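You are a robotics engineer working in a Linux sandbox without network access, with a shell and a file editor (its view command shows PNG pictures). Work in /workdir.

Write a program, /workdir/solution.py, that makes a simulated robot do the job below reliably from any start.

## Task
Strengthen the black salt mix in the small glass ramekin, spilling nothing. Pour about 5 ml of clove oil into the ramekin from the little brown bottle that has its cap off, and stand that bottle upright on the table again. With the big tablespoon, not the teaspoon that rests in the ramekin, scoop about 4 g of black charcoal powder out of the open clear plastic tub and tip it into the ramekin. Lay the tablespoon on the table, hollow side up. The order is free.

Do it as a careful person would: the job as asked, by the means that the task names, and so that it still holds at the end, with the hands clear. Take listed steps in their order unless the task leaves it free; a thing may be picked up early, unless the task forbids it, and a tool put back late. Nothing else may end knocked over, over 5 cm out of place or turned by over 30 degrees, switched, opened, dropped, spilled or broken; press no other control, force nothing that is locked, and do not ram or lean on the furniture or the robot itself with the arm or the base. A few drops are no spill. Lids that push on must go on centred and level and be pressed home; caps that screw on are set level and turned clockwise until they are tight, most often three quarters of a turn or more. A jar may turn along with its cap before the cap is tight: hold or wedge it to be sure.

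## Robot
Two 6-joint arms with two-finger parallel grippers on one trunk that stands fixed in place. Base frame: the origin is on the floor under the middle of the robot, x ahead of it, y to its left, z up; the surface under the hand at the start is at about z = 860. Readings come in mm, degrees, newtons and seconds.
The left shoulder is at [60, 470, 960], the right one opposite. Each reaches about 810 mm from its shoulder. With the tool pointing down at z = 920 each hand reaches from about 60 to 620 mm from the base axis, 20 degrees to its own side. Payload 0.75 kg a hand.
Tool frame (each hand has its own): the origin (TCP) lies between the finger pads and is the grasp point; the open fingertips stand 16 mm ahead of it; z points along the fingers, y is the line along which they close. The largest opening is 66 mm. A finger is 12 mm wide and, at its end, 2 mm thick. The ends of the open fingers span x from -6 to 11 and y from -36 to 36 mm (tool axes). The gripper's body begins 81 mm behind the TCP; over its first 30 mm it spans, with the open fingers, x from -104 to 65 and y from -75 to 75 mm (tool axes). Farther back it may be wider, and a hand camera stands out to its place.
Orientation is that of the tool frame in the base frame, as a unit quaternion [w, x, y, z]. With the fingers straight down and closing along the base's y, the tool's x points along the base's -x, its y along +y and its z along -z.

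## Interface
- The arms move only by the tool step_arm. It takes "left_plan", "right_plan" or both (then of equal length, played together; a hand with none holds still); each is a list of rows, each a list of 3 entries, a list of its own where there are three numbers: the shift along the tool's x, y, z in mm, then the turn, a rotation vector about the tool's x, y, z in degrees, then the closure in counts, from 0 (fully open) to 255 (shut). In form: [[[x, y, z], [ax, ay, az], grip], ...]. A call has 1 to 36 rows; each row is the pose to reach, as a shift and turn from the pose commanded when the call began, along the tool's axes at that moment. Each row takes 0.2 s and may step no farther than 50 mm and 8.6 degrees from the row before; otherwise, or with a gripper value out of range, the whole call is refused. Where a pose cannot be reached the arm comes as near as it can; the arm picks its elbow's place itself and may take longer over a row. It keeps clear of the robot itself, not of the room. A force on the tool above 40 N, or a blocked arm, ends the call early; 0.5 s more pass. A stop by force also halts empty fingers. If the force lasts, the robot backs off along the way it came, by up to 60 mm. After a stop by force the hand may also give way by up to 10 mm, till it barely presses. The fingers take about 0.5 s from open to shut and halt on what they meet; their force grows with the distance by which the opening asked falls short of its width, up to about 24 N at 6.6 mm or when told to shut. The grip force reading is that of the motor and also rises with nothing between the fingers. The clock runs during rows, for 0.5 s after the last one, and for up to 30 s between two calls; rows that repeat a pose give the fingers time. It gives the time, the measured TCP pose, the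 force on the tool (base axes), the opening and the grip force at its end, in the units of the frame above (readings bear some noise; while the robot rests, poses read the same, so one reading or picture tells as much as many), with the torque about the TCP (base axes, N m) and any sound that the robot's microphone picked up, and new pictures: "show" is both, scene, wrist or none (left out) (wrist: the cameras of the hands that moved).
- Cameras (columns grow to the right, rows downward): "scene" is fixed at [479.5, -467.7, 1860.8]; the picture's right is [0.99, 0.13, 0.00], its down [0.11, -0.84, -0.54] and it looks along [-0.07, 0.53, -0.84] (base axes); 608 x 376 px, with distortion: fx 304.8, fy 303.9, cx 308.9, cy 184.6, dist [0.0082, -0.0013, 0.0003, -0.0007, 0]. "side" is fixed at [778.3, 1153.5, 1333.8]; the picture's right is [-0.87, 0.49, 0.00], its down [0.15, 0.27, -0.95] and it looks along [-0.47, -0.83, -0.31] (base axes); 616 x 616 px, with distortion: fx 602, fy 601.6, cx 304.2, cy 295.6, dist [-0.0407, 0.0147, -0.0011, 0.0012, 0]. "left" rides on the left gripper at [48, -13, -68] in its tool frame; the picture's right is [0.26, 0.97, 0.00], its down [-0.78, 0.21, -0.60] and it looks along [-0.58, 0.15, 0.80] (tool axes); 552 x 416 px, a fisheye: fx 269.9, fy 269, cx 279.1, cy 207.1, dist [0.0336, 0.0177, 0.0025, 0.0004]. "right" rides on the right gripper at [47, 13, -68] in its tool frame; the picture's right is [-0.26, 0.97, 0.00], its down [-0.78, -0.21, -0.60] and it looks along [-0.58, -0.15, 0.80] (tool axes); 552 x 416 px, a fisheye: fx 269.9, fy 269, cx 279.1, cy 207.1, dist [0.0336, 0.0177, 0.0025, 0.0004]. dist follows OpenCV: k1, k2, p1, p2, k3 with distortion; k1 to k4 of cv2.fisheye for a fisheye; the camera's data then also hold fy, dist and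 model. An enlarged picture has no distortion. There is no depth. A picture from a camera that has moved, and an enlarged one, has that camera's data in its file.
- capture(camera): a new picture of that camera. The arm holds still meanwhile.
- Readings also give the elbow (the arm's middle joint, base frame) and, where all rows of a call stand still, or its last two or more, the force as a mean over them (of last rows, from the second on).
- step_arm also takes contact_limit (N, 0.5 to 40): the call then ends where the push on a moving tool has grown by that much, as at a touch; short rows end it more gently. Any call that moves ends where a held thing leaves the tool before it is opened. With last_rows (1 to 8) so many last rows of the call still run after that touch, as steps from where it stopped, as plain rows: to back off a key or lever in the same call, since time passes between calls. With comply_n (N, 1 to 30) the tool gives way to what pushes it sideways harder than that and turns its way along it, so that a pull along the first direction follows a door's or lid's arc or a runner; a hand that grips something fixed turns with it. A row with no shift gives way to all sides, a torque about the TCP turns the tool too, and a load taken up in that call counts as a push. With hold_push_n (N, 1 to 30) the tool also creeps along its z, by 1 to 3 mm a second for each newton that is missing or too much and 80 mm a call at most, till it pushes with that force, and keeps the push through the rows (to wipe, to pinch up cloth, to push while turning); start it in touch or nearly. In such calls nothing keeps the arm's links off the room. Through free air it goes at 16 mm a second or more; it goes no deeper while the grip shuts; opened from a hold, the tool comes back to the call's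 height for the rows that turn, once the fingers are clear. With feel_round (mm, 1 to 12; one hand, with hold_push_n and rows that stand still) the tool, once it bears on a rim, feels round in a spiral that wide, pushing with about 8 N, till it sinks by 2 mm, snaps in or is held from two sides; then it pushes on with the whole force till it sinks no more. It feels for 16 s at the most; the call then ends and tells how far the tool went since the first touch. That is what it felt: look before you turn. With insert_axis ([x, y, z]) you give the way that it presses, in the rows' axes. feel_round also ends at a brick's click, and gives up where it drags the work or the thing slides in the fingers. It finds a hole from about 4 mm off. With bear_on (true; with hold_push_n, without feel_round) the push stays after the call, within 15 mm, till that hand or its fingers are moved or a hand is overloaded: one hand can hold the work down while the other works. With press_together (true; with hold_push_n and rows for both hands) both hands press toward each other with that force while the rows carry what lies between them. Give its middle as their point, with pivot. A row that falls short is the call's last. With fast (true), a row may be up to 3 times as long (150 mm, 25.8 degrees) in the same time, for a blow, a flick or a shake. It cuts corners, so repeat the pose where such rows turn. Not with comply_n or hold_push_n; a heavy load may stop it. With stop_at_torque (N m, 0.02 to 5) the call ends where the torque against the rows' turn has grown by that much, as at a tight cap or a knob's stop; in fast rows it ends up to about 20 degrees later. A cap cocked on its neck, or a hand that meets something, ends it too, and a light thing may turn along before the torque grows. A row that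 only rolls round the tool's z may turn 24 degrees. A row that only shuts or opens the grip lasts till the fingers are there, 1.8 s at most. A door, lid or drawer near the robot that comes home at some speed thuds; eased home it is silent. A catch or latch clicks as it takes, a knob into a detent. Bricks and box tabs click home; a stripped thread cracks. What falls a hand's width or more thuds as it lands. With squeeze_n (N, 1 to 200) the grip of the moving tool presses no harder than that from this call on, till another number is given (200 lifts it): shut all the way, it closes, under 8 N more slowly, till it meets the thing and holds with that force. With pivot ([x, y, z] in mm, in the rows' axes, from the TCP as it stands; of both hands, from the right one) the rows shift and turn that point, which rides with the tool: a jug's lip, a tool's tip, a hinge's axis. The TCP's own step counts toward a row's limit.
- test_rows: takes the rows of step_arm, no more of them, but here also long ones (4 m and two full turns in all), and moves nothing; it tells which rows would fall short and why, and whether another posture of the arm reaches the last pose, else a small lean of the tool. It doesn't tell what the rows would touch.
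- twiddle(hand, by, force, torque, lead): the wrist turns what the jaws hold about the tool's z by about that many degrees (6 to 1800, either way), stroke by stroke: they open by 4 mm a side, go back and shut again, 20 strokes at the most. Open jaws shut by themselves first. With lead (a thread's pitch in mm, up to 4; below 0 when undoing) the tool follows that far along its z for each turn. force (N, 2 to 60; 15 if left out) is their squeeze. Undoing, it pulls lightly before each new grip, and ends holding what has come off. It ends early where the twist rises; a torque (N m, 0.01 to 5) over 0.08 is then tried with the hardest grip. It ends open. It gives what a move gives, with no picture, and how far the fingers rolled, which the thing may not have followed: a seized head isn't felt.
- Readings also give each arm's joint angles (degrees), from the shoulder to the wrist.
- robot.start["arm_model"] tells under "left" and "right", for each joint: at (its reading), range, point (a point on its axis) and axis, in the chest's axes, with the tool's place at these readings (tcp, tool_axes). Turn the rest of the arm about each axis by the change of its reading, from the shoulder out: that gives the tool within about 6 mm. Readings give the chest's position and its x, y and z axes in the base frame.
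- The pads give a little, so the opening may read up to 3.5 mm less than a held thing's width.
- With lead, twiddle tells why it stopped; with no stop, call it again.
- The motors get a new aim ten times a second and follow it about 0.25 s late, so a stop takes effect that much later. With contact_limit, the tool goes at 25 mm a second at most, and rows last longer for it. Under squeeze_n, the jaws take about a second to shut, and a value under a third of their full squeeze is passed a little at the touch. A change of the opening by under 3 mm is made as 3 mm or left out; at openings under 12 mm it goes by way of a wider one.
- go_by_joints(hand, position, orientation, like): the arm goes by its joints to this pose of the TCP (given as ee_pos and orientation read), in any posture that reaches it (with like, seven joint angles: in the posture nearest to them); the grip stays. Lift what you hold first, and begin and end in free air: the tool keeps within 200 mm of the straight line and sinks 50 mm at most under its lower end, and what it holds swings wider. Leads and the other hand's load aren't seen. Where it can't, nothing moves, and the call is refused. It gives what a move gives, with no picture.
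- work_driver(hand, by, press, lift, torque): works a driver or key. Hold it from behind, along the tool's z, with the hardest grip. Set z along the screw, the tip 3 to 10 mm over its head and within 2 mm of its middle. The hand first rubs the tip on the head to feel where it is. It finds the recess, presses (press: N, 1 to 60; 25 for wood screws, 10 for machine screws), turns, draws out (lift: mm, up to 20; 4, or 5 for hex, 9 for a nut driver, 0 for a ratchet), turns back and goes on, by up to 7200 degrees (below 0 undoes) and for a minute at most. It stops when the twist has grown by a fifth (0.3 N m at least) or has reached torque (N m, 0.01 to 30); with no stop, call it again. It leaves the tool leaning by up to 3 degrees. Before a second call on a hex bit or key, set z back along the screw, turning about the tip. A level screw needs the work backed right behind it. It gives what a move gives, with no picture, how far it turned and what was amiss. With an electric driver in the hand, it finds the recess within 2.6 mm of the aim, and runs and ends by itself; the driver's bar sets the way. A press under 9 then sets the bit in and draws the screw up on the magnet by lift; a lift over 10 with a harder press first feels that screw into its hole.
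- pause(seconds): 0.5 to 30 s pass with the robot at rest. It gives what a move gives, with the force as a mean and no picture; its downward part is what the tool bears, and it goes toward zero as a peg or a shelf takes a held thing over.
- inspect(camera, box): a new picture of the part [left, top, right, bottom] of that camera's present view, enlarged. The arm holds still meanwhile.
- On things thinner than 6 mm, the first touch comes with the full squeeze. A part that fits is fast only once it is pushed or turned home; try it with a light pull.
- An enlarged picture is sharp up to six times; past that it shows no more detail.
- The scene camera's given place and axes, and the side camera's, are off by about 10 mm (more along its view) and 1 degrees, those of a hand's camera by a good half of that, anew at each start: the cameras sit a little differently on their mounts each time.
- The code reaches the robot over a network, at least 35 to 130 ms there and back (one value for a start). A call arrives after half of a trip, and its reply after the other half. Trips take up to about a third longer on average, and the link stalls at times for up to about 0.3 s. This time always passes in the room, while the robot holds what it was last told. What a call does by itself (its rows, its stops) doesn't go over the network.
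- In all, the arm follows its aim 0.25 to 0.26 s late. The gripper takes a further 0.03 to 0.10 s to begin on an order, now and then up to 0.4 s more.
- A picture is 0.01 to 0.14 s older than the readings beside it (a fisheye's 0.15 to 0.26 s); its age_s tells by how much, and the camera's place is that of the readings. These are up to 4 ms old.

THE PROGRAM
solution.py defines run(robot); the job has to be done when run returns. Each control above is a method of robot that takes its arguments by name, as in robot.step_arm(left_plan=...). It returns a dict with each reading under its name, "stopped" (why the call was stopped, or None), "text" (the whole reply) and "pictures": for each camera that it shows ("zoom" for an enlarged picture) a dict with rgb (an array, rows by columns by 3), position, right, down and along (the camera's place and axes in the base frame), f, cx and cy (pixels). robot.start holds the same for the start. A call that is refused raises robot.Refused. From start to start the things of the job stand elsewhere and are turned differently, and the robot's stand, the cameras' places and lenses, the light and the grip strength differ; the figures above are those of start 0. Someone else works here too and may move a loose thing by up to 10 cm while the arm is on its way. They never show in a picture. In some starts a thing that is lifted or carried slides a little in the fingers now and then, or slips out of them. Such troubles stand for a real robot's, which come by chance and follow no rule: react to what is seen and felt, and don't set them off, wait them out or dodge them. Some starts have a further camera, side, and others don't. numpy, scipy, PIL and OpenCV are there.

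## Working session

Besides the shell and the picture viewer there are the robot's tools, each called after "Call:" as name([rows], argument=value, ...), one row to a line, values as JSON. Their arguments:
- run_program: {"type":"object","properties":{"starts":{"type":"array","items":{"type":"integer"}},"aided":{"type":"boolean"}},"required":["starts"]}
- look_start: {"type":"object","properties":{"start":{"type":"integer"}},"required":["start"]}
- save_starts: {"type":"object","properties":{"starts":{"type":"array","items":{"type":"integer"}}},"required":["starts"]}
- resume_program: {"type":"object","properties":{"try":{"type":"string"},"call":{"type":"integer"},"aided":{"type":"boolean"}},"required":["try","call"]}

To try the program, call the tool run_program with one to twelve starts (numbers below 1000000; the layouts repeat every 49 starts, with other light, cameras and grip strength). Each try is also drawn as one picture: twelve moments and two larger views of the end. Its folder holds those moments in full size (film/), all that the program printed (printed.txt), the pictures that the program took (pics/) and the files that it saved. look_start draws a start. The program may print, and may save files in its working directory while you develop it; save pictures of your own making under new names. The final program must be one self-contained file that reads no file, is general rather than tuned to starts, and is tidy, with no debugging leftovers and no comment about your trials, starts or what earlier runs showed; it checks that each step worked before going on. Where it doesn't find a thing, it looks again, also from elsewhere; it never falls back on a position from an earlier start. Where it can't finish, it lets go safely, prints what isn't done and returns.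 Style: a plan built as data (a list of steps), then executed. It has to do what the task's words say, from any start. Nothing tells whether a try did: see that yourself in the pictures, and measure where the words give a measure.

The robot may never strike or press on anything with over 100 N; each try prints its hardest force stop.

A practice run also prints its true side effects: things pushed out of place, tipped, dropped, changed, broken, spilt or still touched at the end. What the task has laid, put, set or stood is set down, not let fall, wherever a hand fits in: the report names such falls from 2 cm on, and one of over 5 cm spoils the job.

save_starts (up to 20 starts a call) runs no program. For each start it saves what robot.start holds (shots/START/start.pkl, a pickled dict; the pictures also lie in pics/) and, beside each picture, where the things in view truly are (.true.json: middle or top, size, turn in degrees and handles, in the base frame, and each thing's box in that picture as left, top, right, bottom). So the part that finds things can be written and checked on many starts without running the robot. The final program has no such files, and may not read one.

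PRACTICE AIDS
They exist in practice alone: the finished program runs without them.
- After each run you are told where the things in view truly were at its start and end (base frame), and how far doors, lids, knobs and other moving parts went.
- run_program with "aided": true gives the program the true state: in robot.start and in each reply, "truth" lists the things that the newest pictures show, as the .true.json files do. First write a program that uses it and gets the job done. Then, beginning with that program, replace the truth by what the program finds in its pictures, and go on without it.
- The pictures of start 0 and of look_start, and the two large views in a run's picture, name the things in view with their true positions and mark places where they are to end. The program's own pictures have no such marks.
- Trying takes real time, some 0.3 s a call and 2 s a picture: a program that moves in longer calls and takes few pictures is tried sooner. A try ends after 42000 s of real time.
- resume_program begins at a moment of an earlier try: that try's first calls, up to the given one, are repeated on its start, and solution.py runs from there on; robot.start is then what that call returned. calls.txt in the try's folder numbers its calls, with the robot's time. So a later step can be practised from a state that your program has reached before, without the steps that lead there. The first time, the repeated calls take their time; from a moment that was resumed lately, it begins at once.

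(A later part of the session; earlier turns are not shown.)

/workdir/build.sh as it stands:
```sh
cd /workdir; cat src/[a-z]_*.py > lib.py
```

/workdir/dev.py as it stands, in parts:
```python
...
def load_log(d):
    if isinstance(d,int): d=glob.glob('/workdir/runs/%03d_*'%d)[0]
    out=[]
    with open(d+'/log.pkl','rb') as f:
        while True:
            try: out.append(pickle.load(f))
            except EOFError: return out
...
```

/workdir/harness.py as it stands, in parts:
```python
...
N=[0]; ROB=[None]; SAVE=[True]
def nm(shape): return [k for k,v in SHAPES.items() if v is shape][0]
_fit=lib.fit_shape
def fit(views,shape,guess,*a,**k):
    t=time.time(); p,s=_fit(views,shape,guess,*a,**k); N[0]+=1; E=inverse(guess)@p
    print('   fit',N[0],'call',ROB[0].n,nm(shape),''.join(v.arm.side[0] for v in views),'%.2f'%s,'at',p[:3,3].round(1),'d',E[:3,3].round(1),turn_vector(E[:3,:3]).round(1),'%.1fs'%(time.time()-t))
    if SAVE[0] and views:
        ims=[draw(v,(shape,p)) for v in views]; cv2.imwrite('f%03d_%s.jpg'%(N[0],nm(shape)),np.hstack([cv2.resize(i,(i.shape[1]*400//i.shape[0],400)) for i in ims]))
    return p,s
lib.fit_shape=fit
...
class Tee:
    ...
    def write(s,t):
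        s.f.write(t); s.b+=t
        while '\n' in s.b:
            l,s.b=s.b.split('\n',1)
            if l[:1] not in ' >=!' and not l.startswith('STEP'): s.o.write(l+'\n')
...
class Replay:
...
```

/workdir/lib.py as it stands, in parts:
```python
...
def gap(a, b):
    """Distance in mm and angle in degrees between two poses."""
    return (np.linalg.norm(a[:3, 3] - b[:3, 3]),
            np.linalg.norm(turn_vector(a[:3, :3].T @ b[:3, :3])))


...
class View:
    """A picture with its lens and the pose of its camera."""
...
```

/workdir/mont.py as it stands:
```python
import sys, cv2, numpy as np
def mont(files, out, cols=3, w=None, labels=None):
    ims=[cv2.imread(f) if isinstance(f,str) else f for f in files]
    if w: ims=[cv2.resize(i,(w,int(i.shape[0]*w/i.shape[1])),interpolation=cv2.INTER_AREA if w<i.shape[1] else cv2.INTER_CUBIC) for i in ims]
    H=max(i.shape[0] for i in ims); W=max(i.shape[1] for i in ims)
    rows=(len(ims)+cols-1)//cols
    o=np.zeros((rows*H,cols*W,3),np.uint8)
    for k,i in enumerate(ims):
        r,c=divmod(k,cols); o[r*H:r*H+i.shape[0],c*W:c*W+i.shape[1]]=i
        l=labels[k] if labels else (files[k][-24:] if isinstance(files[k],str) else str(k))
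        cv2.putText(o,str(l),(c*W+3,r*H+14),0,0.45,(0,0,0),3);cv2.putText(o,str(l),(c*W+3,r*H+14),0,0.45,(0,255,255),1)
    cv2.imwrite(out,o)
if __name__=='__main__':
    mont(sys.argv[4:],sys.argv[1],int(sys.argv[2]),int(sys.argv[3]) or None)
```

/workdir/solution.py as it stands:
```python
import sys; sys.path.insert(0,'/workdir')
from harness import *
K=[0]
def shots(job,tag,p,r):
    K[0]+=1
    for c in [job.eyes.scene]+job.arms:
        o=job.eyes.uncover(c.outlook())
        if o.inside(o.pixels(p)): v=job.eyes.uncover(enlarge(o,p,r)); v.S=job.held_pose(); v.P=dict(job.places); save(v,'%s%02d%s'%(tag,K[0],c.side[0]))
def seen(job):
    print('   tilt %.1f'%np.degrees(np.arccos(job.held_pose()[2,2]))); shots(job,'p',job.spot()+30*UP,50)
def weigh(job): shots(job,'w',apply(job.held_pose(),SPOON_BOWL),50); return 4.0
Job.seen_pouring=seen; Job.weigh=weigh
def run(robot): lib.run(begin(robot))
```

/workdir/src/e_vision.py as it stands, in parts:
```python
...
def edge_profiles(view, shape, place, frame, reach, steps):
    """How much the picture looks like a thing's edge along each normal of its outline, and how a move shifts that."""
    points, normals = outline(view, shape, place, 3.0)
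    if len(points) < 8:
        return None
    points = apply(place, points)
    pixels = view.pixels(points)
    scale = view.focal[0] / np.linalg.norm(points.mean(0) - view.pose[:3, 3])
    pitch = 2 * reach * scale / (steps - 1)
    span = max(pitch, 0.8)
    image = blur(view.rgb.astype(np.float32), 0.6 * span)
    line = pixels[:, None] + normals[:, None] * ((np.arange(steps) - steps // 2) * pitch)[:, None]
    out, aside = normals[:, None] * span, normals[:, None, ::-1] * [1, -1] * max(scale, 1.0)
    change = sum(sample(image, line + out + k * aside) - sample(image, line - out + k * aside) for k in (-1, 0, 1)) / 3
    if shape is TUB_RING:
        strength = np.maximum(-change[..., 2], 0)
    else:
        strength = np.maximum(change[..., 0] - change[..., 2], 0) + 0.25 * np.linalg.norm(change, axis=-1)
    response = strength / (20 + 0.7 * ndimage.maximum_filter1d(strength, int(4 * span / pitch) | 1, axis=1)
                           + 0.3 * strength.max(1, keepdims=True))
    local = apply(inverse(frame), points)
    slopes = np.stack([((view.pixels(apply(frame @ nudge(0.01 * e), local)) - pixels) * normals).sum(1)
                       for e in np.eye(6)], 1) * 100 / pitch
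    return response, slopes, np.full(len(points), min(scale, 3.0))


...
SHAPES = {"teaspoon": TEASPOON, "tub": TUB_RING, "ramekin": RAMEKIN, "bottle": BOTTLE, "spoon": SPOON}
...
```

```bash
cd /workdir; cat runs/019_start8/out.txt | cut -c1-170 | head -90; cat runs/019_start0/out.txt | cut -c1-170
```

```text
STEP look the table over call 0 t 0.0
> survey [] call 0
= fit (np.float64(0.26186846621367055), [v, v, v, v, v, v, v, v, v, v, v, v, v, v, v, v, v, v]) call 59
STEP find the things call 59 t 86.6
> search [['tub', 'ramekin', 'bottle', 'spoon']] call 59
   cand tub [(400, -159, 0.73)]
   fit 1 call 70 tub sr 0.50 at [ 401.2 -158.1  860. ] d [1.2 0.9 0. ] [0. 0. 0.] 0.0s
   cand ramekin [(346, 717, 0.57), (496, 45, 0.56), (595, 717, 0.5), (796, -99, 0.43), (220, 174, 0.38), (193, 90, 0.38)]
   fit 2 call 71 ramekin s 0.50 at [501.4  54.  860. ] d [5.4 9.  0. ] [0. 0. 0.] 0.0s
   fit 3 call 71 ramekin s 0.50 at [501.4  54.  860. ] d [ 0. -0.  0.] [0. 0. 0.] 0.0s
   fit 4 call 74 ramekin srl 0.16 at [ 395.8 -154.9  860. ] d [ 4.8 -4.9  0. ] [0. 0. 0.] 0.0s
   fit 5 call 74 ramekin srl 0.21 at [ 400.4 -156.3  860. ] d [ 4.6 -1.4  0. ] [0. 0. 0.] 0.0s
   fit 6 call 74 ramekin srl 0.21 at [ 400.4 -156.3  860. ] d [-0. -0.  0.] [0. 0. 0.] 0.0s
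   fit 7 call 75 teaspoon s 0.58 at [503.5  55.4 860. ] d [ 2.  -1.5  0. ] [ 0.  -0.8  1.8] 0.0s
   fit 8 call 75 teaspoon s 0.59 at [503.5  55.1 860. ] d [ 1.6 -1.7  0. ] [ 0.  -0.7 -0.1] 0.0s
   fit 9 call 75 teaspoon s 0.19 at [499.1  57.2 860. ] d [-3.2 -2.3  0. ] [ 0.  -0.   3.5] 0.0s
   cand bottle [(577, 297, 0.5), (532, 48, 0.25), (130, -444, 0.25), (190, 105, 0.24), (187, 645, 0.23), (484, 78, 0.22)]
   fit 10 call 77 bottle sl 0.47 at [578.2 298.5 860. ] d [1.2 1.5 0. ] [0. 0. 0.] 0.0s
   fit 11 call 78 bottle s 0.23 at [527.   41.7 860. ] d [-5.  -6.3  0. ] [0. 0. 0.] 0.0s
   fit 12 call 78 bottle s 0.29 at [525.1  35.5 860. ] d [-2.  -6.2  0. ] [0. 0. 0.] 0.0s
   fit 13 call 78 bottle s 0.30 at [525.2  35.7 860. ] d [0.2 0.2 0. ] [0. 0. 0.] 0.0s
   fit 14 call 79 bottle s 0.17 at [487.   80.3 860. ] d [3.  2.3 0. ] [0. 0. 0.] 0.0s
   fit 15 call 79 bottle s 0.18 at [487.7  82.1 860. ] d [0.7 1.8 0. ] [0. 0. 0.] 0.0s
   fit 16 call 81 bottle sr 0.11 at [ 770.9 -110.8  860. ] d [4.9 3.2 0. ] [0. 0. 0.] 0.0s
   fit 17 call 81 bottle sr 0.14 at [ 777.8 -109.1  860. ] d [6.9 1.7 0. ] [0. 0. 0.] 0.0s
   fit 18 call 81 bottle sr 0.14 at [ 777.8 -109.1  860. ] d [-0. -0.  0.] [0. 0. 0.] 0.0s
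   cand spoon [(520, -369, 0.71), (424, 708, 0.36), (514, 708, 0.27), (388, 705, 0.26), (550, 711, 0.25), (226, 18, 0.21)]
   fit 19 call 82 spoon s 0.58 at [ 523.9 -372.8  860. ] d [5.3 1.5 0. ] [ 0.   0.  -0.5] 0.0s
   fit 20 call 82 spoon s 0.58 at [ 523.9 -372.8  860. ] d [ 0. -0.  0.] [ 0.  0. -0.] 0.0s
STEP take the open bottle call 82 t 100.8
   open left 56 {} 56.1 0.1 [ 340.5  229.  1138.8]
= manoeuvre (48, 40) call 85
   fit 21 call 88 tub s 0.60 at [ 400.8 -158.5  860. ] d [-0.4 -0.4  0. ] [0. 0. 0.] 0.0s
   fit 22 call 89 ramekin s 0.59 at [501.4  53.9 860. ] d [-0.  -0.1  0. ] [0. 0. 0.] 0.0s
   fit 23 call 91 bottle sl 0.45 at [576.8 297.4 860. ] d [-1.4 -1.1  0. ] [0. 0. 0.] 0.0s
   fit 24 call 92 spoon s 0.58 at [ 524.  -373.1  860. ] d [ 0.3 -0.   0. ] [ 0.  0. -0.] 0.0s
= missing [] call 92
   ease left [ 0.9 -1.2  1.4] F [-8.3  8.3 -5.3]
   fit 25 call 96 bottle sl 0.45 at [576.9 297.3 860. ] d [ 0.1 -0.1  0. ] [0. 0. 0.] 0.0s
   ease left [-1.  -1.6 -0.9] F [-3.   3.5 -2. ]
   open left 0 {'squeeze_n': 200} 24.6 27.7 [575.8 295.7 879.4]
   open left 0 {} 24.6 28.3 [575.8 295.8 879.6]
   fit 26 call 104 bottle sl 0.50 at [576.9 297.2 964.6] d [ 0.1 -0.1  1.6] [0.5 0.3 0. ] 0.0s
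STEP pour the clove oil call 104 t 125.5
= manoeuvre (30, -28, 9) call 104
   fit 27 call 109 tub s 0.57 at [ 400.8 -158.5  860. ] d [-0.  0.  0.] [0. 0. 0.] 0.0s
   fit 28 call 112 ramekin srl 0.32 at [502.   55.5 860. ] d [0.6 1.6 0. ] [0. 0. 0.] 0.0s
   fit 29 call 113 spoon s 0.53 at [ 523.7 -372.7  860. ] d [-0.5 -0.1  0. ] [0.  0.  0.1] 0.0s
= missing ['ramekin'] call 113
> search [['ramekin']] call 113
   cand ramekin [(496, 45, 0.53), (220, -6, 0.51), (793, -105, 0.42), (412, -171, 0.32), (133, -438, 0.31), (166, 633, 0.3)]
   fit 30 call 121 ramekin sl 0.40 at [502.3  55.1 860. ] d [ 6.3 10.1  0. ] [0. 0. 0.] 0.0s
   fit 31 call 121 ramekin sl 0.40 at [502.3  55.  860. ] d [-0. -0.  0.] [0. 0. 0.] 0.0s
   fit 32 call 123 ramekin sr 0.12 at [ 407.2 -164.4  860. ] d [-4.8  6.6  0. ] [0. 0. 0.] 0.0s
   fit 33 call 123 ramekin sr 0.20 at [ 402.6 -158.1  860. ] d [-4.6  6.2  0. ] [0. 0. 0.] 0.0s
   fit 34 call 123 ramekin sr 0.21 at [ 400.3 -156.5  860. ] d [-2.3  1.7  0. ] [0. 0. 0.] 0.0s
   fit 35 call 126 ramekin srl 0.10 at [ 849.3 -378.9  860. ] d [8.3 5.1 0. ] [0. 0. 0.] 0.0s
   fit 36 call 126 ramekin srl 0.11 at [ 851.4 -381.   860. ] d [ 2.1 -2.1  0. ] [0. 0. 0.] 0.0s
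   cand ramekin [(496, 45, 0.53), (793, -105, 0.46), (388, -162, 0.39), (253, -42, 0.34), (166, -27, 0.33), (169, 633, 0.3)]
   fit 37 call 134 ramekin sl 0.40 at [502.4  55.4 860. ] d [ 6.4 10.4  0. ] [0. 0. 0.] 0.0s
   fit 38 call 134 ramekin sl 0.40 at [502.4  55.4 860. ] d [-0. -0.  0.] [0. 0. 0.] 0.0s
   fit 39 call 135 ramekin s 0.27 at [ 399.4 -158.5  860. ] d [11.4  3.5  0. ] [0. 0. 0.] 0.0s
   fit 40 call 135 ramekin s 0.27 at [ 400.1 -157.   860. ] d [0.7 1.5 0. ] [0. 0. 0.] 0.0s
   fit 41 call 138 ramekin srl 0.07 at [ 844. -365.  860.] d [6. 4. 0.] [0. 0. 0.] 0.0s
   fit 42 call 138 ramekin srl 0.09 at [ 849.6 -370.   860. ] d [ 5.6 -5.   0. ] [0. 0. 0.] 0.0s
   fit 43 call 138 ramekin srl 0.09 at [ 849.8 -370.   860. ] d [0.1 0.  0. ] [0. 0. 0.] 0.0s
   cand ramekin [(496, 45, 0.54), (223, -9, 0.45), (796, -96, 0.43), (388, -162, 0.39), (160, -75, 0.35), (187, 30, 0.31)]
   fit 44 call 146 ramekin sl 0.40 at [502.3  55.3 860. ] d [ 6.3 10.3  0. ] [0. 0. 0.] 0.0s
   fit 45 call 146 ramekin sl 0.40 at [502.3  55.3 860. ] d [0. 0. 0.] [0. 0. 0.] 0.0s
   fit 46 call 148 ramekin sr 0.28 at [ 400.9 -156.3  860. ] d [12.9  5.7  0. ] [0. 0. 0.] 0.0s
   fit 47 call 148 ramekin sr 0.29 at [ 401.1 -155.8  860. ] d [0.2 0.6 0. ] [0. 0. 0.] 0.0s
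   fit 48 call 149 ramekin s 0.07 at [ 730.2 -398.1  860. ] d [ 6.2 -2.1  0. ] [0. 0. 0.] 0.0s
   fit 49 call 149 ramekin s 0.11 at [ 739.3 -395.1  860. ] d [9.2 3.  0. ] [0. 0. 0.] 0.0s
   fit 50 call 149 ramekin s 0.15 at [ 744.9 -403.   860. ] d [ 5.6 -7.9  0. ] [0. 0. 0.] 0.0s
   cand ramekin [(232, -15, 0.6), (394, -168, 0.45), (502, 42, 0.44), (790, -105, 0.41), (169, 633, 0.3), (136, 57, 0.29)]
   fit 51 call 157 ramekin sr 0.18 at [ 395.7 -160.7  860. ] d [1.7 7.3 0. ] [0. 0. 0.] 0.0s
   fit 52 call 157 ramekin sr 0.20 at [ 397.  -153.9  860. ] d [1.3 6.8 0. ] [0. 0. 0.] 0.0s
   fit 53 call 157 ramekin sr 0.20 at [ 397.  -153.9  860. ] d [0. 0. 0.] [0. 0. 0.] 0.0s
   fit 54 call 160 ramekin srl 0.18 at [496.2  40.4 860. ] d [-5.8 -1.6  0. ] [0. 0. 0.] 0.0s
   fit 55 call 160 ramekin srl 0.20 at [492.1  43.1 860. ] d [-4.1  2.8  0. ] [0. 0. 0.] 0.0s
   fit 56 call 160 ramekin srl 0.20 at [492.1  43.1 860. ] d [-0. -0.  0.] [0. 0. 0.] 0.0s
   fit 57 call 163 ramekin srl 0.08 at [ 807.6 -297.9  860. ] d [-0.4  5.1  0. ] [0. 0. 0.] 0.0s
   fit 58 call 163 ramekin srl 0.10 at [ 811.5 -292.2  860. ] d [3.9 5.7 0. ] [0. 0. 0.] 0.0s
   fit 59 call 163 ramekin srl 0.11 at [ 814.1 -288.3  860. ] d [2.6 3.9 0. ] [0. 0. 0.] 0.0s
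! search not to be found: ramekin
Could not pour the clove oil: not to be found: ramekin
STEP clear the hands call 163 t 153.6
Not done: pour the clove oil; stand the bottle on the table; take the tablespoon; scoop the charcoal; tip the charcoal into the ramekin
STEP look the table over call 0 t 0.0
> survey [] call 0
= fit (np.float64(0.31994506738245837), [v, v, v, v, v, v, v, v, v, v, v, v, v, v, v, v, v, v]) call 59
STEP find the things call 59 t 91.0
> search [['tub', 'ramekin', 'bottle', 'spoon']] call 59
   cand tub [(421, 21, 0.52), (898, 543, 0.17)]
   fit 1 call 70 tub sl 0.58 at [420.1  21.8 860. ] d [-0.9  0.8  0. ] [0. 0. 0.] 0.0s
   cand ramekin [(505, 180, 0.62), (217, 570, 0.46), (235, -126, 0.45), (130, 672, 0.45), (589, 696, 0.44), (628, 693, 0.43)]
   fit 2 call 72 ramekin sl 0.38 at [506.3 174.5 860. ] d [ 1.3 -5.5  0. ] [0. 0. 0.] 0.0s
   fit 3 call 72 ramekin sl 0.38 at [506.4 174.5 860. ] d [0. 0. 0.] [0. 0. 0.] 0.0s
   fit 4 call 75 ramekin srl 0.19 at [413.8  43.6 860. ] d [-1.2  4.6  0. ] [0. 0. 0.] 0.0s
   fit 5 call 75 ramekin srl 0.19 at [414.   43.6 860. ] d [0.2 0.1 0. ] [0. 0. 0.] 0.0s
   cand bottle [(862, 717, 0.47), (544, 441, 0.45), (880, 579, 0.41), (163, -570, 0.29), (442, 30, 0.27), (241, 549, 0.26)]
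   fit 6 call 76 bottle s 0.57 at [545.9 447.2 860. ] d [1.9 6.2 0. ] [0. 0. 0.] 0.0s
   fit 7 call 76 bottle s 0.57 at [545.9 447.2 860. ] d [-0. -0.  0.] [0. 0. 0.] 0.0s
   cand spoon [(586, -237, 0.54), (139, 630, 0.33), (286, 642, 0.29), (247, -6, 0.25), (247, 24, 0.24), (175, 651, 0.22)]
   fit 8 call 78 spoon sr 0.49 at [ 587.6 -236.1  860. ] d [-0.8  1.6  0. ] [ 0.   0.  -2.8] 0.0s
   fit 9 call 79 spoon l 0.14 at [291.2 649.3 860. ] d [8.3 3.5 0. ] [ 0.  0. -0.] 0.0s
   fit 10 call 79 spoon l 0.18 at [294.4 655.6 860. ] d [6.  3.6 0. ] [0.  0.  0.9] 0.0s
   fit 11 call 79 spoon l 0.18 at [294.7 655.8 860. ] d [ 0.4 -0.   0. ] [ 0.  0. -0.] 0.0s
   fit 12 call 80 spoon l 0.16 at [359.8 666.6 860. ] d [-2.3 -3.3  0. ] [ 0.   0.  -1.5] 0.0s
   fit 13 call 80 spoon l 0.16 at [360.3 665.8 860. ] d [-0.4  0.9 -0. ] [ 0.   0.  -0.1] 0.0s
   fit 14 call 82 spoon sl 0.15 at [483.6 130.  860. ] d [-2.7 -5.   0. ] [ 0.   0.  -2.2] 0.0s
   fit 15 call 82 spoon sl 0.18 at [486.7 120.7 860. ] d [-5.7 -8.   0. ] [0.  0.  0.5] 0.0s
   fit 16 call 82 spoon sl 0.18 at [486.7 120.7 860. ] d [-0.  0.  0.] [ 0.  0. -0.] 0.0s
   cand ramekin [(505, 180, 0.58), (196, 717, 0.47), (415, 39, 0.46), (580, 687, 0.44), (628, 696, 0.43), (799, -135, 0.38)]
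   fit 17 call 92 ramekin s 0.45 at [506.3 174.2 860. ] d [ 1.3 -5.8  0. ] [0. 0. 0.] 0.0s
   fit 18 call 92 ramekin s 0.46 at [506.3 174.2 860. ] d [0. 0. 0.] [0. 0. 0.] 0.0s
   fit 19 call 93 ramekin s 0.28 at [413.9  43.5 860. ] d [-1.1  4.5  0. ] [0. 0. 0.] 0.0s
   fit 20 call 93 ramekin s 0.28 at [414.   43.5 860. ] d [ 0. -0.  0.] [0. 0. 0.] 0.0s
   fit 21 call 94 teaspoon s 0.72 at [508.4 173.6 860. ] d [ 0.  -2.2  0. ] [0.  0.7 2.8] 0.0s
   fit 22 call 94 teaspoon s 0.72 at [508.4 173.8 860. ] d [ 0.1 -2.1  0. ] [-0.   0.7  0.8] 0.0s
   fit 23 call 94 teaspoon s 0.18 at [508.3 174.1 860. ] d [-0.1  2.   0. ] [0.  0.1 5. ] 0.0s
STEP take the open bottle call 94 t 115.2
   open left 56 {} 55.9 0.0 [ 300.4  405.2 1150.9]
= manoeuvre (66, 40) call 97
   fit 24 call 100 tub s 0.62 at [420.   21.8 860. ] d [-0.1  0.   0. ] [0. 0. 0.] 0.0s
   fit 25 call 101 ramekin s 0.47 at [506.5 174.3 860. ] d [0.2 0.1 0. ] [0. 0. 0.] 0.0s
   fit 26 call 102 bottle l 0.55 at [544.8 448.2 860. ] d [-1.1  1.   0. ] [0. 0. 0.] 0.0s
   fit 27 call 103 spoon s 0.68 at [ 586.7 -236.7  860. ] d [ 0.6 -0.9  0. ] [0.  0.  0.2] 0.0s
= missing [] call 103
   ease left [-0.4 -2.2 -0.1] F [-1.5  3.1 -2.3]
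   fit 28 call 107 bottle sl 0.41 at [545.3 448.5 860. ] d [0.5 0.3 0. ] [0. 0. 0.] 0.0s
Could not take the open bottle: the bottle is not where it should be
STEP clear the hands call 107 t 128.6
Not done: take the open bottle; pour the clove oil; take the tablespoon; scoop the charcoal; tip the charcoal into the ramekin
```

```bash
cd /workdir && python - <<'EOF'
from harness import *
from mont import mont
lg=load_log('runs/019_start8')
ims=[lg[i][2]['pictures'][k]['rgb'][...,::-1] for i in range(64,69) for k in lg[i][2]['pictures']]
rd=lambda f:cv2.imread('runs/019_'+f+'.jpg')
rows=[np.hstack([cv2.resize(i,(i.shape[1]*400//i.shape[0],400)) for i in (ims[0],ims[3],ims[4])]),np.hstack([rd('start8/f028_ramekin'),rd('start0/f017_ramekin')]),np.hstack([rd('start0/f002_ramekin'),rd('start0/f028_bottle')]),np.hstack([rd('start8/f026_bottle'),rd('start8/f010_bottle')])]
mont(rows,'v/a.jpg',1)
EOF
```

```text
(no output)
```

View /workdir/v/a.jpg

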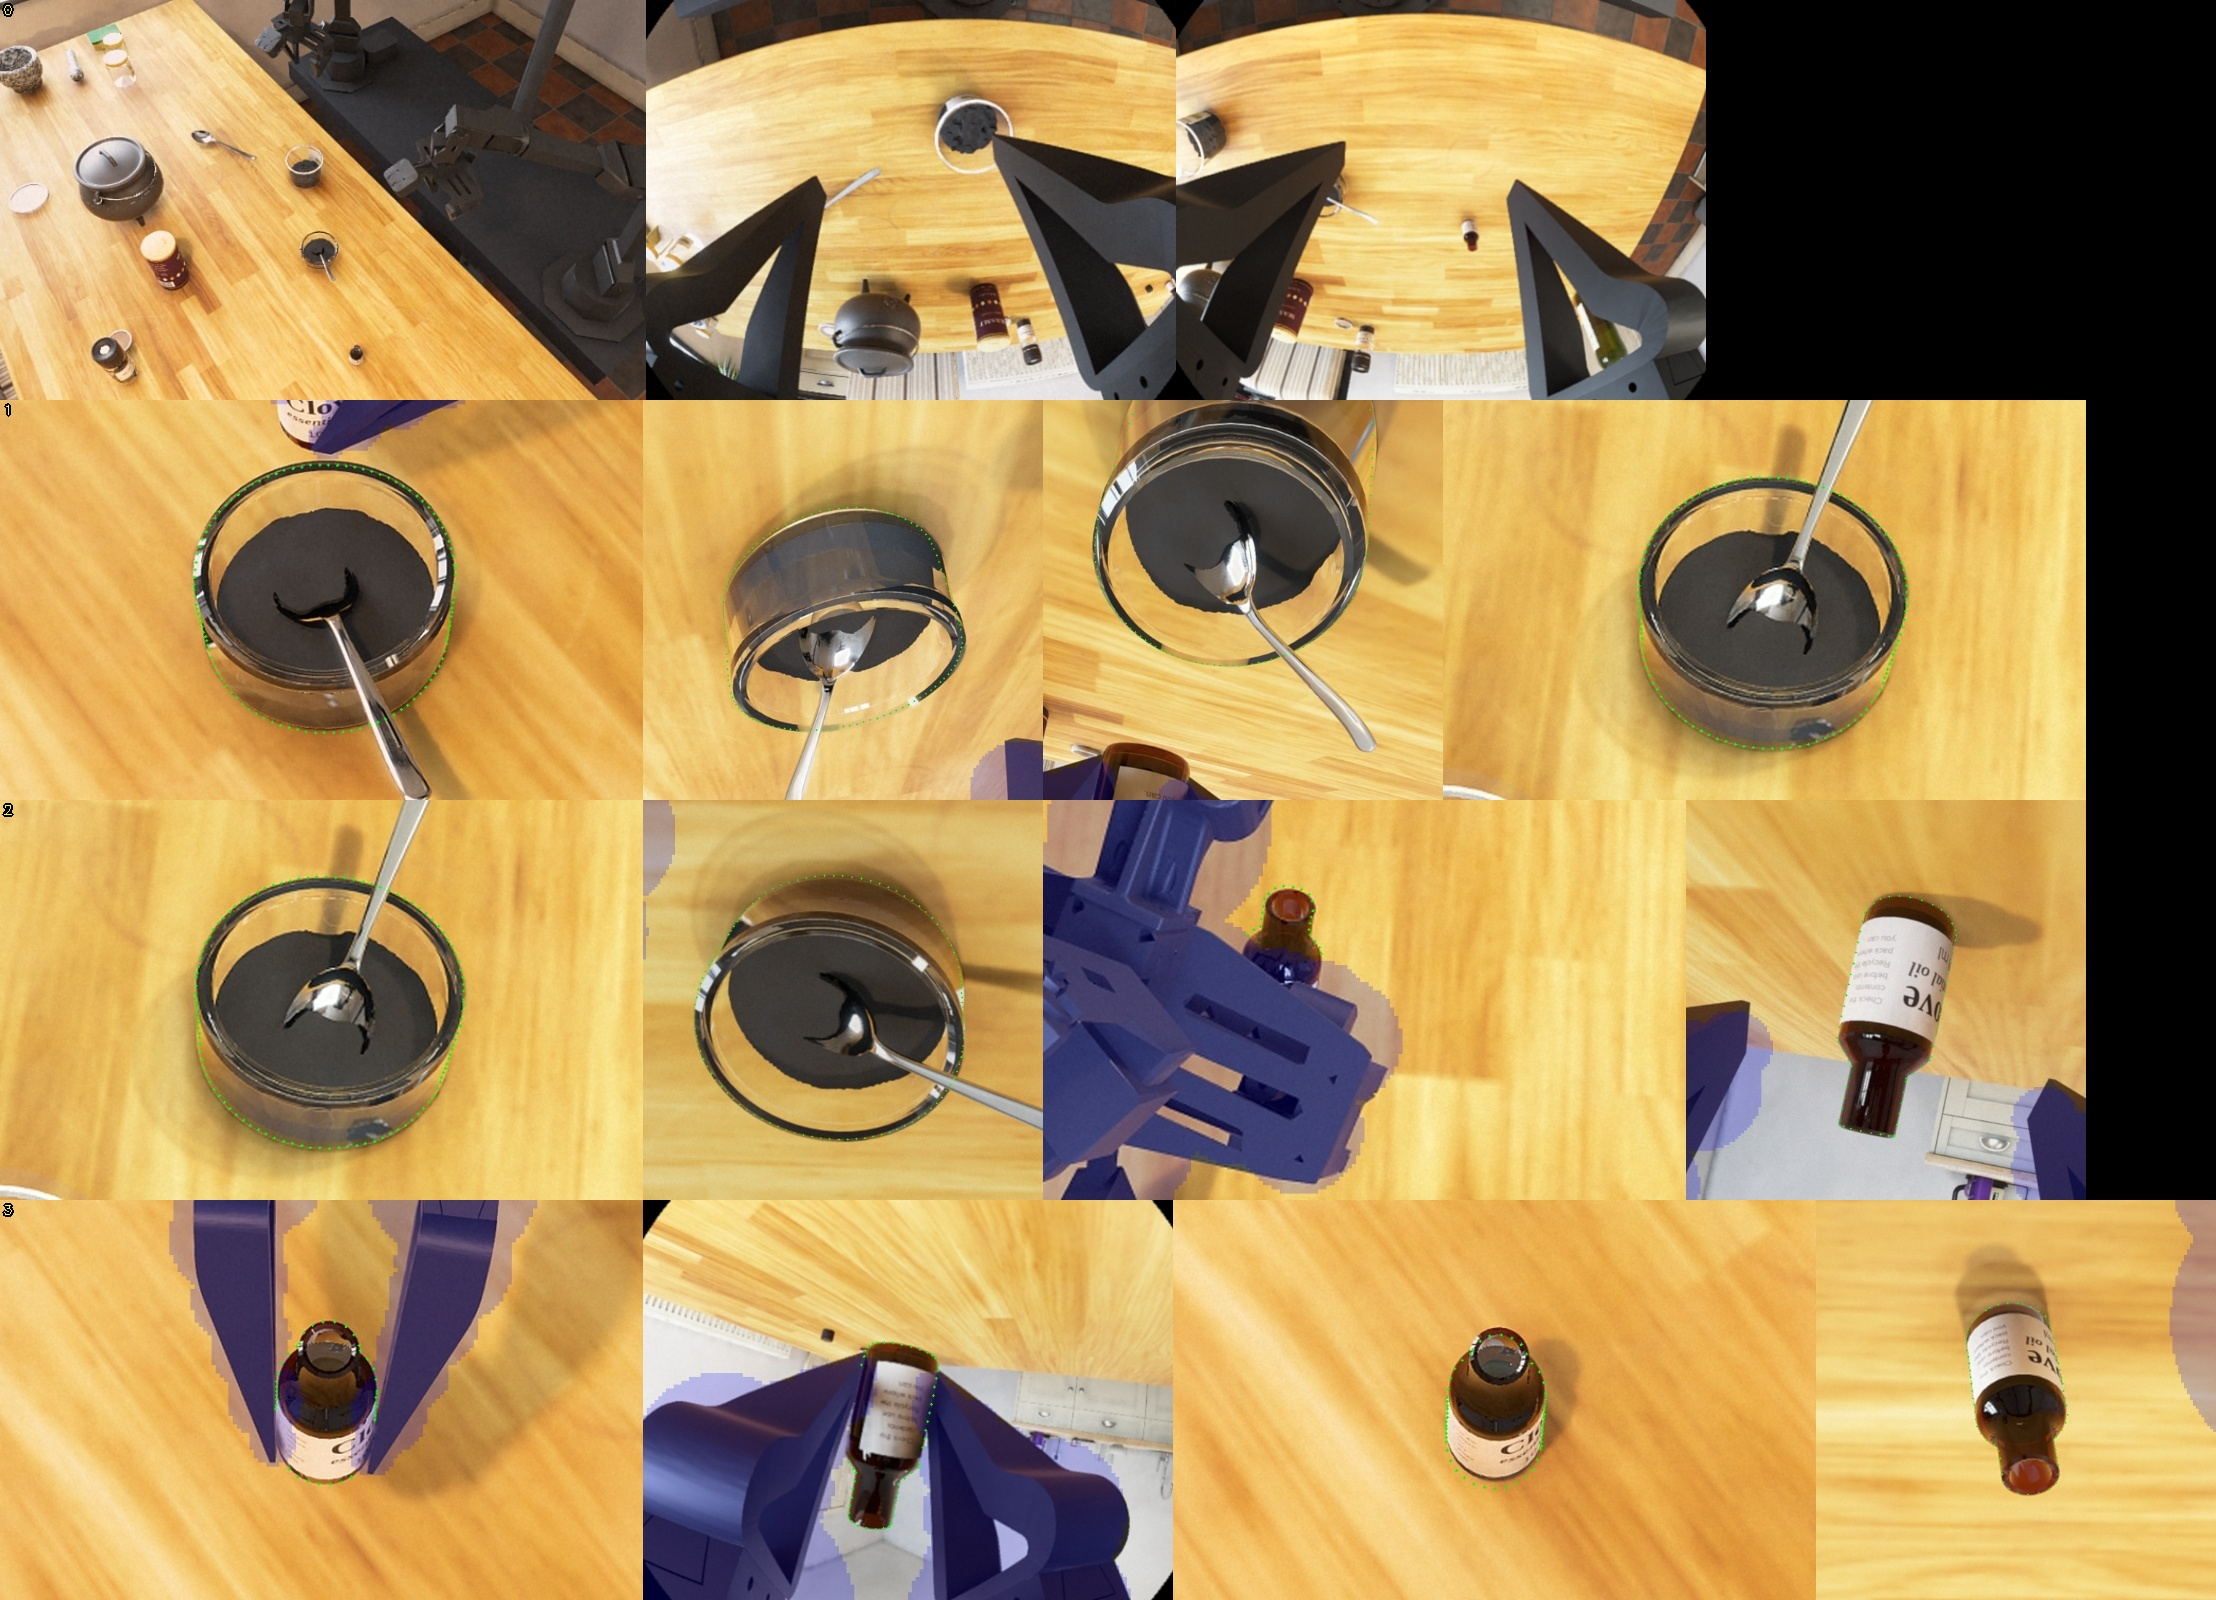

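```bash
cd /workdir
mkdir -p fits; python - <<'EOF'
p='harness.py'; s=open(p).read()
s=s.replace('''    if SAVE[0] and views:
''','''    if SAVE[0] and views:
        with open(FITS[0],'ab') as f: pickle.dump((N[0],nm(shape),[pack(v) for v in views],guess,a,k,p,s),f)
''').replace("_fit=lib.fit_shape",'''FITS=['fits.pkl']
def pack(v): return dict({k:x for k,x in v.__dict__.items() if k!='arm'},side=v.arm.side,free=v.free.astype(np.float16))
def unpack(d):
    v=View.__new__(View); v.__dict__.update(d); return v
def load_fits(f):
    with open(f,'rb') as f:
        while True:
            try: r=list(pickle.load(f))
            except EOFError: return
            r[2]=[unpack(d) for d in r[2]]; yield r
_fit=lib.fit_shape''')
open(p,'w').write(s)
EOF
cat > replay.py <<'EOF'
from harness import *
d=os.path.abspath(sys.argv[1]); r=Replay(d); os.makedirs('/tmp/rp',exist_ok=True); os.chdir('/tmp/rp'); os.system('rm -f /tmp/rp/*')
try: lib.run(r)
except End as e: print('end of log',e)
EOF
export OMP_NUM_THREADS=1; for s in 8 0; do python replay.py runs/019_start$s | tail -2; cp /tmp/rp/fits.pkl runs/019_start$s/; done; df -h /workdir | tail -1; du -sh runs; ls -la --time-style=full-iso runs/019_start*/{solution.py,out.txt,film.png}
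```

```text
STEP clear the hands call 163 t 153.6
Not done: pour the clove oil; stand the bottle on the table; take the tablespoon; scoop the charcoal; tip the charcoal into the ramekin
STEP clear the hands call 107 t 128.6
Not done: take the open bottle; pour the clove oil; take the tablespoon; scoop the charcoal; tip the charcoal into the ramekin
/dev/vda        252G  3.4G   78G   5% /
1.9G	runs
-rw-r--r-- 1 agent agent 1677457 1970-01-01 00:00:00.000000000 +0000 runs/019_start0/film.png
-rw-r--r-- 1 agent agent    3774 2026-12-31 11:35:27.987625415 +0000 runs/019_start0/out.txt
-rw-r--r-- 1 agent agent     617 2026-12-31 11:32:56.406001491 +0000 runs/019_start0/solution.py
-rw-r--r-- 1 agent agent 1718841 1970-01-01 00:00:00.000000000 +0000 runs/019_start8/film.png
-rw-r--r-- 1 agent agent    7356 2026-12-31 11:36:56.237378047 +0000 runs/019_start8/out.txt
-rw-r--r-- 1 agent agent     617 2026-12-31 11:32:57.175740558 +0000 runs/019_start8/solution.py
```

```bash
cd /workdir && sed -i 's/    span = max(pitch, 0.8)/    span = max(pitch, 0.8, 0.5 * scale)/' src/e_vision.py && sh build.sh && cat > t3.py <<'EOF'
from harness import *
from harness import _fit
for d in sys.argv[1:]:
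  last=None
  for n,name,views,guess,a,k,p,s in load_fits(f'runs/{d}/fits.pkl'):
    if gap(p,guess)[0]>3 and name!='teaspoon': continue
    p2,s2=_fit(views,SHAPES[name],guess,*a,**k)
    per=[_fit([v],SHAPES[name],p2,[0,0,0.3,1.2,1.2,1.2],reaches=(3,))[1] for v in views]
    print(n,name,p[:2,3].round(),'%.2f %.2f'%(s,s2),(p2-p)[:2,3].round(1),' '.join('%s%.2f'%(v.side[0],x) for v,x in zip(views,per)))
EOF
export OMP_NUM_THREADS=1; python t3.py 019_start8 019_start0
```

```text
1 tub [ 401. -158.] 0.50 0.64 [-0.  -0.1] s0.71 r0.70
3 ramekin [501.  54.] 0.50 0.56 [ 0.1 -0. ] s0.56
6 ramekin [ 400. -156.] 0.21 0.26 [0.1 0.1] s0.32 r0.31 l0.22
7 teaspoon [503.  55.] 0.58 0.59 [ 0.1 -0.1] s0.60
8 teaspoon [503.  55.] 0.59 0.60 [0. 0.] s0.60
9 teaspoon [499.  57.] 0.19 0.19 [0. 0.] s0.19
10 bottle [578. 299.] 0.47 0.59 [-0.  -0.1] s0.64 l0.68
13 bottle [525.  36.] 0.30 0.36 [-0.3 -0.2] s0.36
15 bottle [488.  82.] 0.18 0.23 [0.  0.3] s0.22
18 bottle [ 778. -109.] 0.14 0.19 [-0.   0.2] s0.20 r0.20
20 spoon [ 524. -373.] 0.58 0.58 [0. 0.] s0.58
21 tub [ 401. -158.] 0.60 0.71 [ 0. -0.] s0.72
22 ramekin [501.  54.] 0.59 0.65 [ 0.1 -0. ] s0.65
23 bottle [577. 297.] 0.45 0.57 [0.1 0. ] s0.65 l0.63
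24 spoon [ 524. -373.] 0.58 0.58 [0. 0.] s0.58
25 bottle [577. 297.] 0.45 0.58 [0.1 0. ] s0.65 l0.61
26 bottle [577. 297.] 0.50 0.59 [0.  0.3] s0.65 l0.56
27 tub [ 401. -158.] 0.57 0.69 [-0.   0.2] s0.71
28 ramekin [502.  56.] 0.32 0.40 [-1.  -0.1] s0.56 r0.59 l0.55
29 spoon [ 524. -373.] 0.53 0.53 [0. 0.] s0.53
31 ramekin [502.  55.] 0.40 0.47 [-0.1 -0. ] s0.56 l0.55
34 ramekin [ 400. -156.] 0.21 0.29 [0.2 0.2] s0.33 r0.31
36 ramekin [ 851. -381.] 0.11 0.13 [-0.4  0.1] s0.16 r0.16 l0.07
38 ramekin [502.  55.] 0.40 0.46 [0.  0.1] s0.56 l0.55
40 ramekin [ 400. -157.] 0.27 0.34 [0.2 0.1] s0.34
43 ramekin [ 850. -370.] 0.09 0.11 [ 0.  -0.1] s0.17 r0.08 l0.07
45 ramekin [502.  55.] 0.40 0.47 [0.  0.1] s0.56 l0.55
47 ramekin [ 401. -156.] 0.29 0.37 [-0.1  0.1] s0.33 r0.48
53 ramekin [ 397. -154.] 0.20 0.26 [0.1 0.2] s0.29 r0.30
56 ramekin [492.  43.] 0.20 0.24 [-0.1 -0.1] s0.34 r0.14 l0.17
1 tub [420.  22.] 0.58 0.65 [0.1 0.1] s0.71 l0.64
3 ramekin [506. 175.] 0.38 0.49 [0.2 0.1] s0.52 l0.55
5 ramekin [414.  44.] 0.19 0.23 [-0.   0.2] s0.35 r0.13 l0.15
7 bottle [546. 447.] 0.57 0.66 [-0.1 -0.1] s0.64
8 spoon [ 588. -236.] 0.49 0.52 [-0. -0.] s0.68 r0.59
11 spoon [295. 656.] 0.18 0.18 [0. 0.] l0.17
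13 spoon [360. 666.] 0.16 0.16 [0. 0.] l0.16
16 spoon [487. 121.] 0.18 0.18 [0. 0.] s0.24 l0.13
18 ramekin [506. 174.] 0.46 0.52 [ 0.1 -0. ] s0.52
20 ramekin [414.  44.] 0.28 0.34 [0.1 0.4] s0.32
21 teaspoon [508. 174.] 0.72 0.72 [0. 0.] s0.72
22 teaspoon [508. 174.] 0.72 0.72 [0. 0.] s0.72
23 teaspoon [508. 174.] 0.18 0.17 [ 0.1 -0.3] s0.18
24 tub [420.  22.] 0.62 0.69 [0. 0.] s0.71
25 ramekin [506. 174.] 0.47 0.52 [ 0.1 -0. ] s0.52
26 bottle [545. 448.] 0.55 0.70 [-0. -0.] l0.69
27 spoon [ 587. -237.] 0.68 0.68 [0. 0.] s0.68
28 bottle [545. 449.] 0.41 0.58 [-0.1 -0.5] s0.74 l0.64
```

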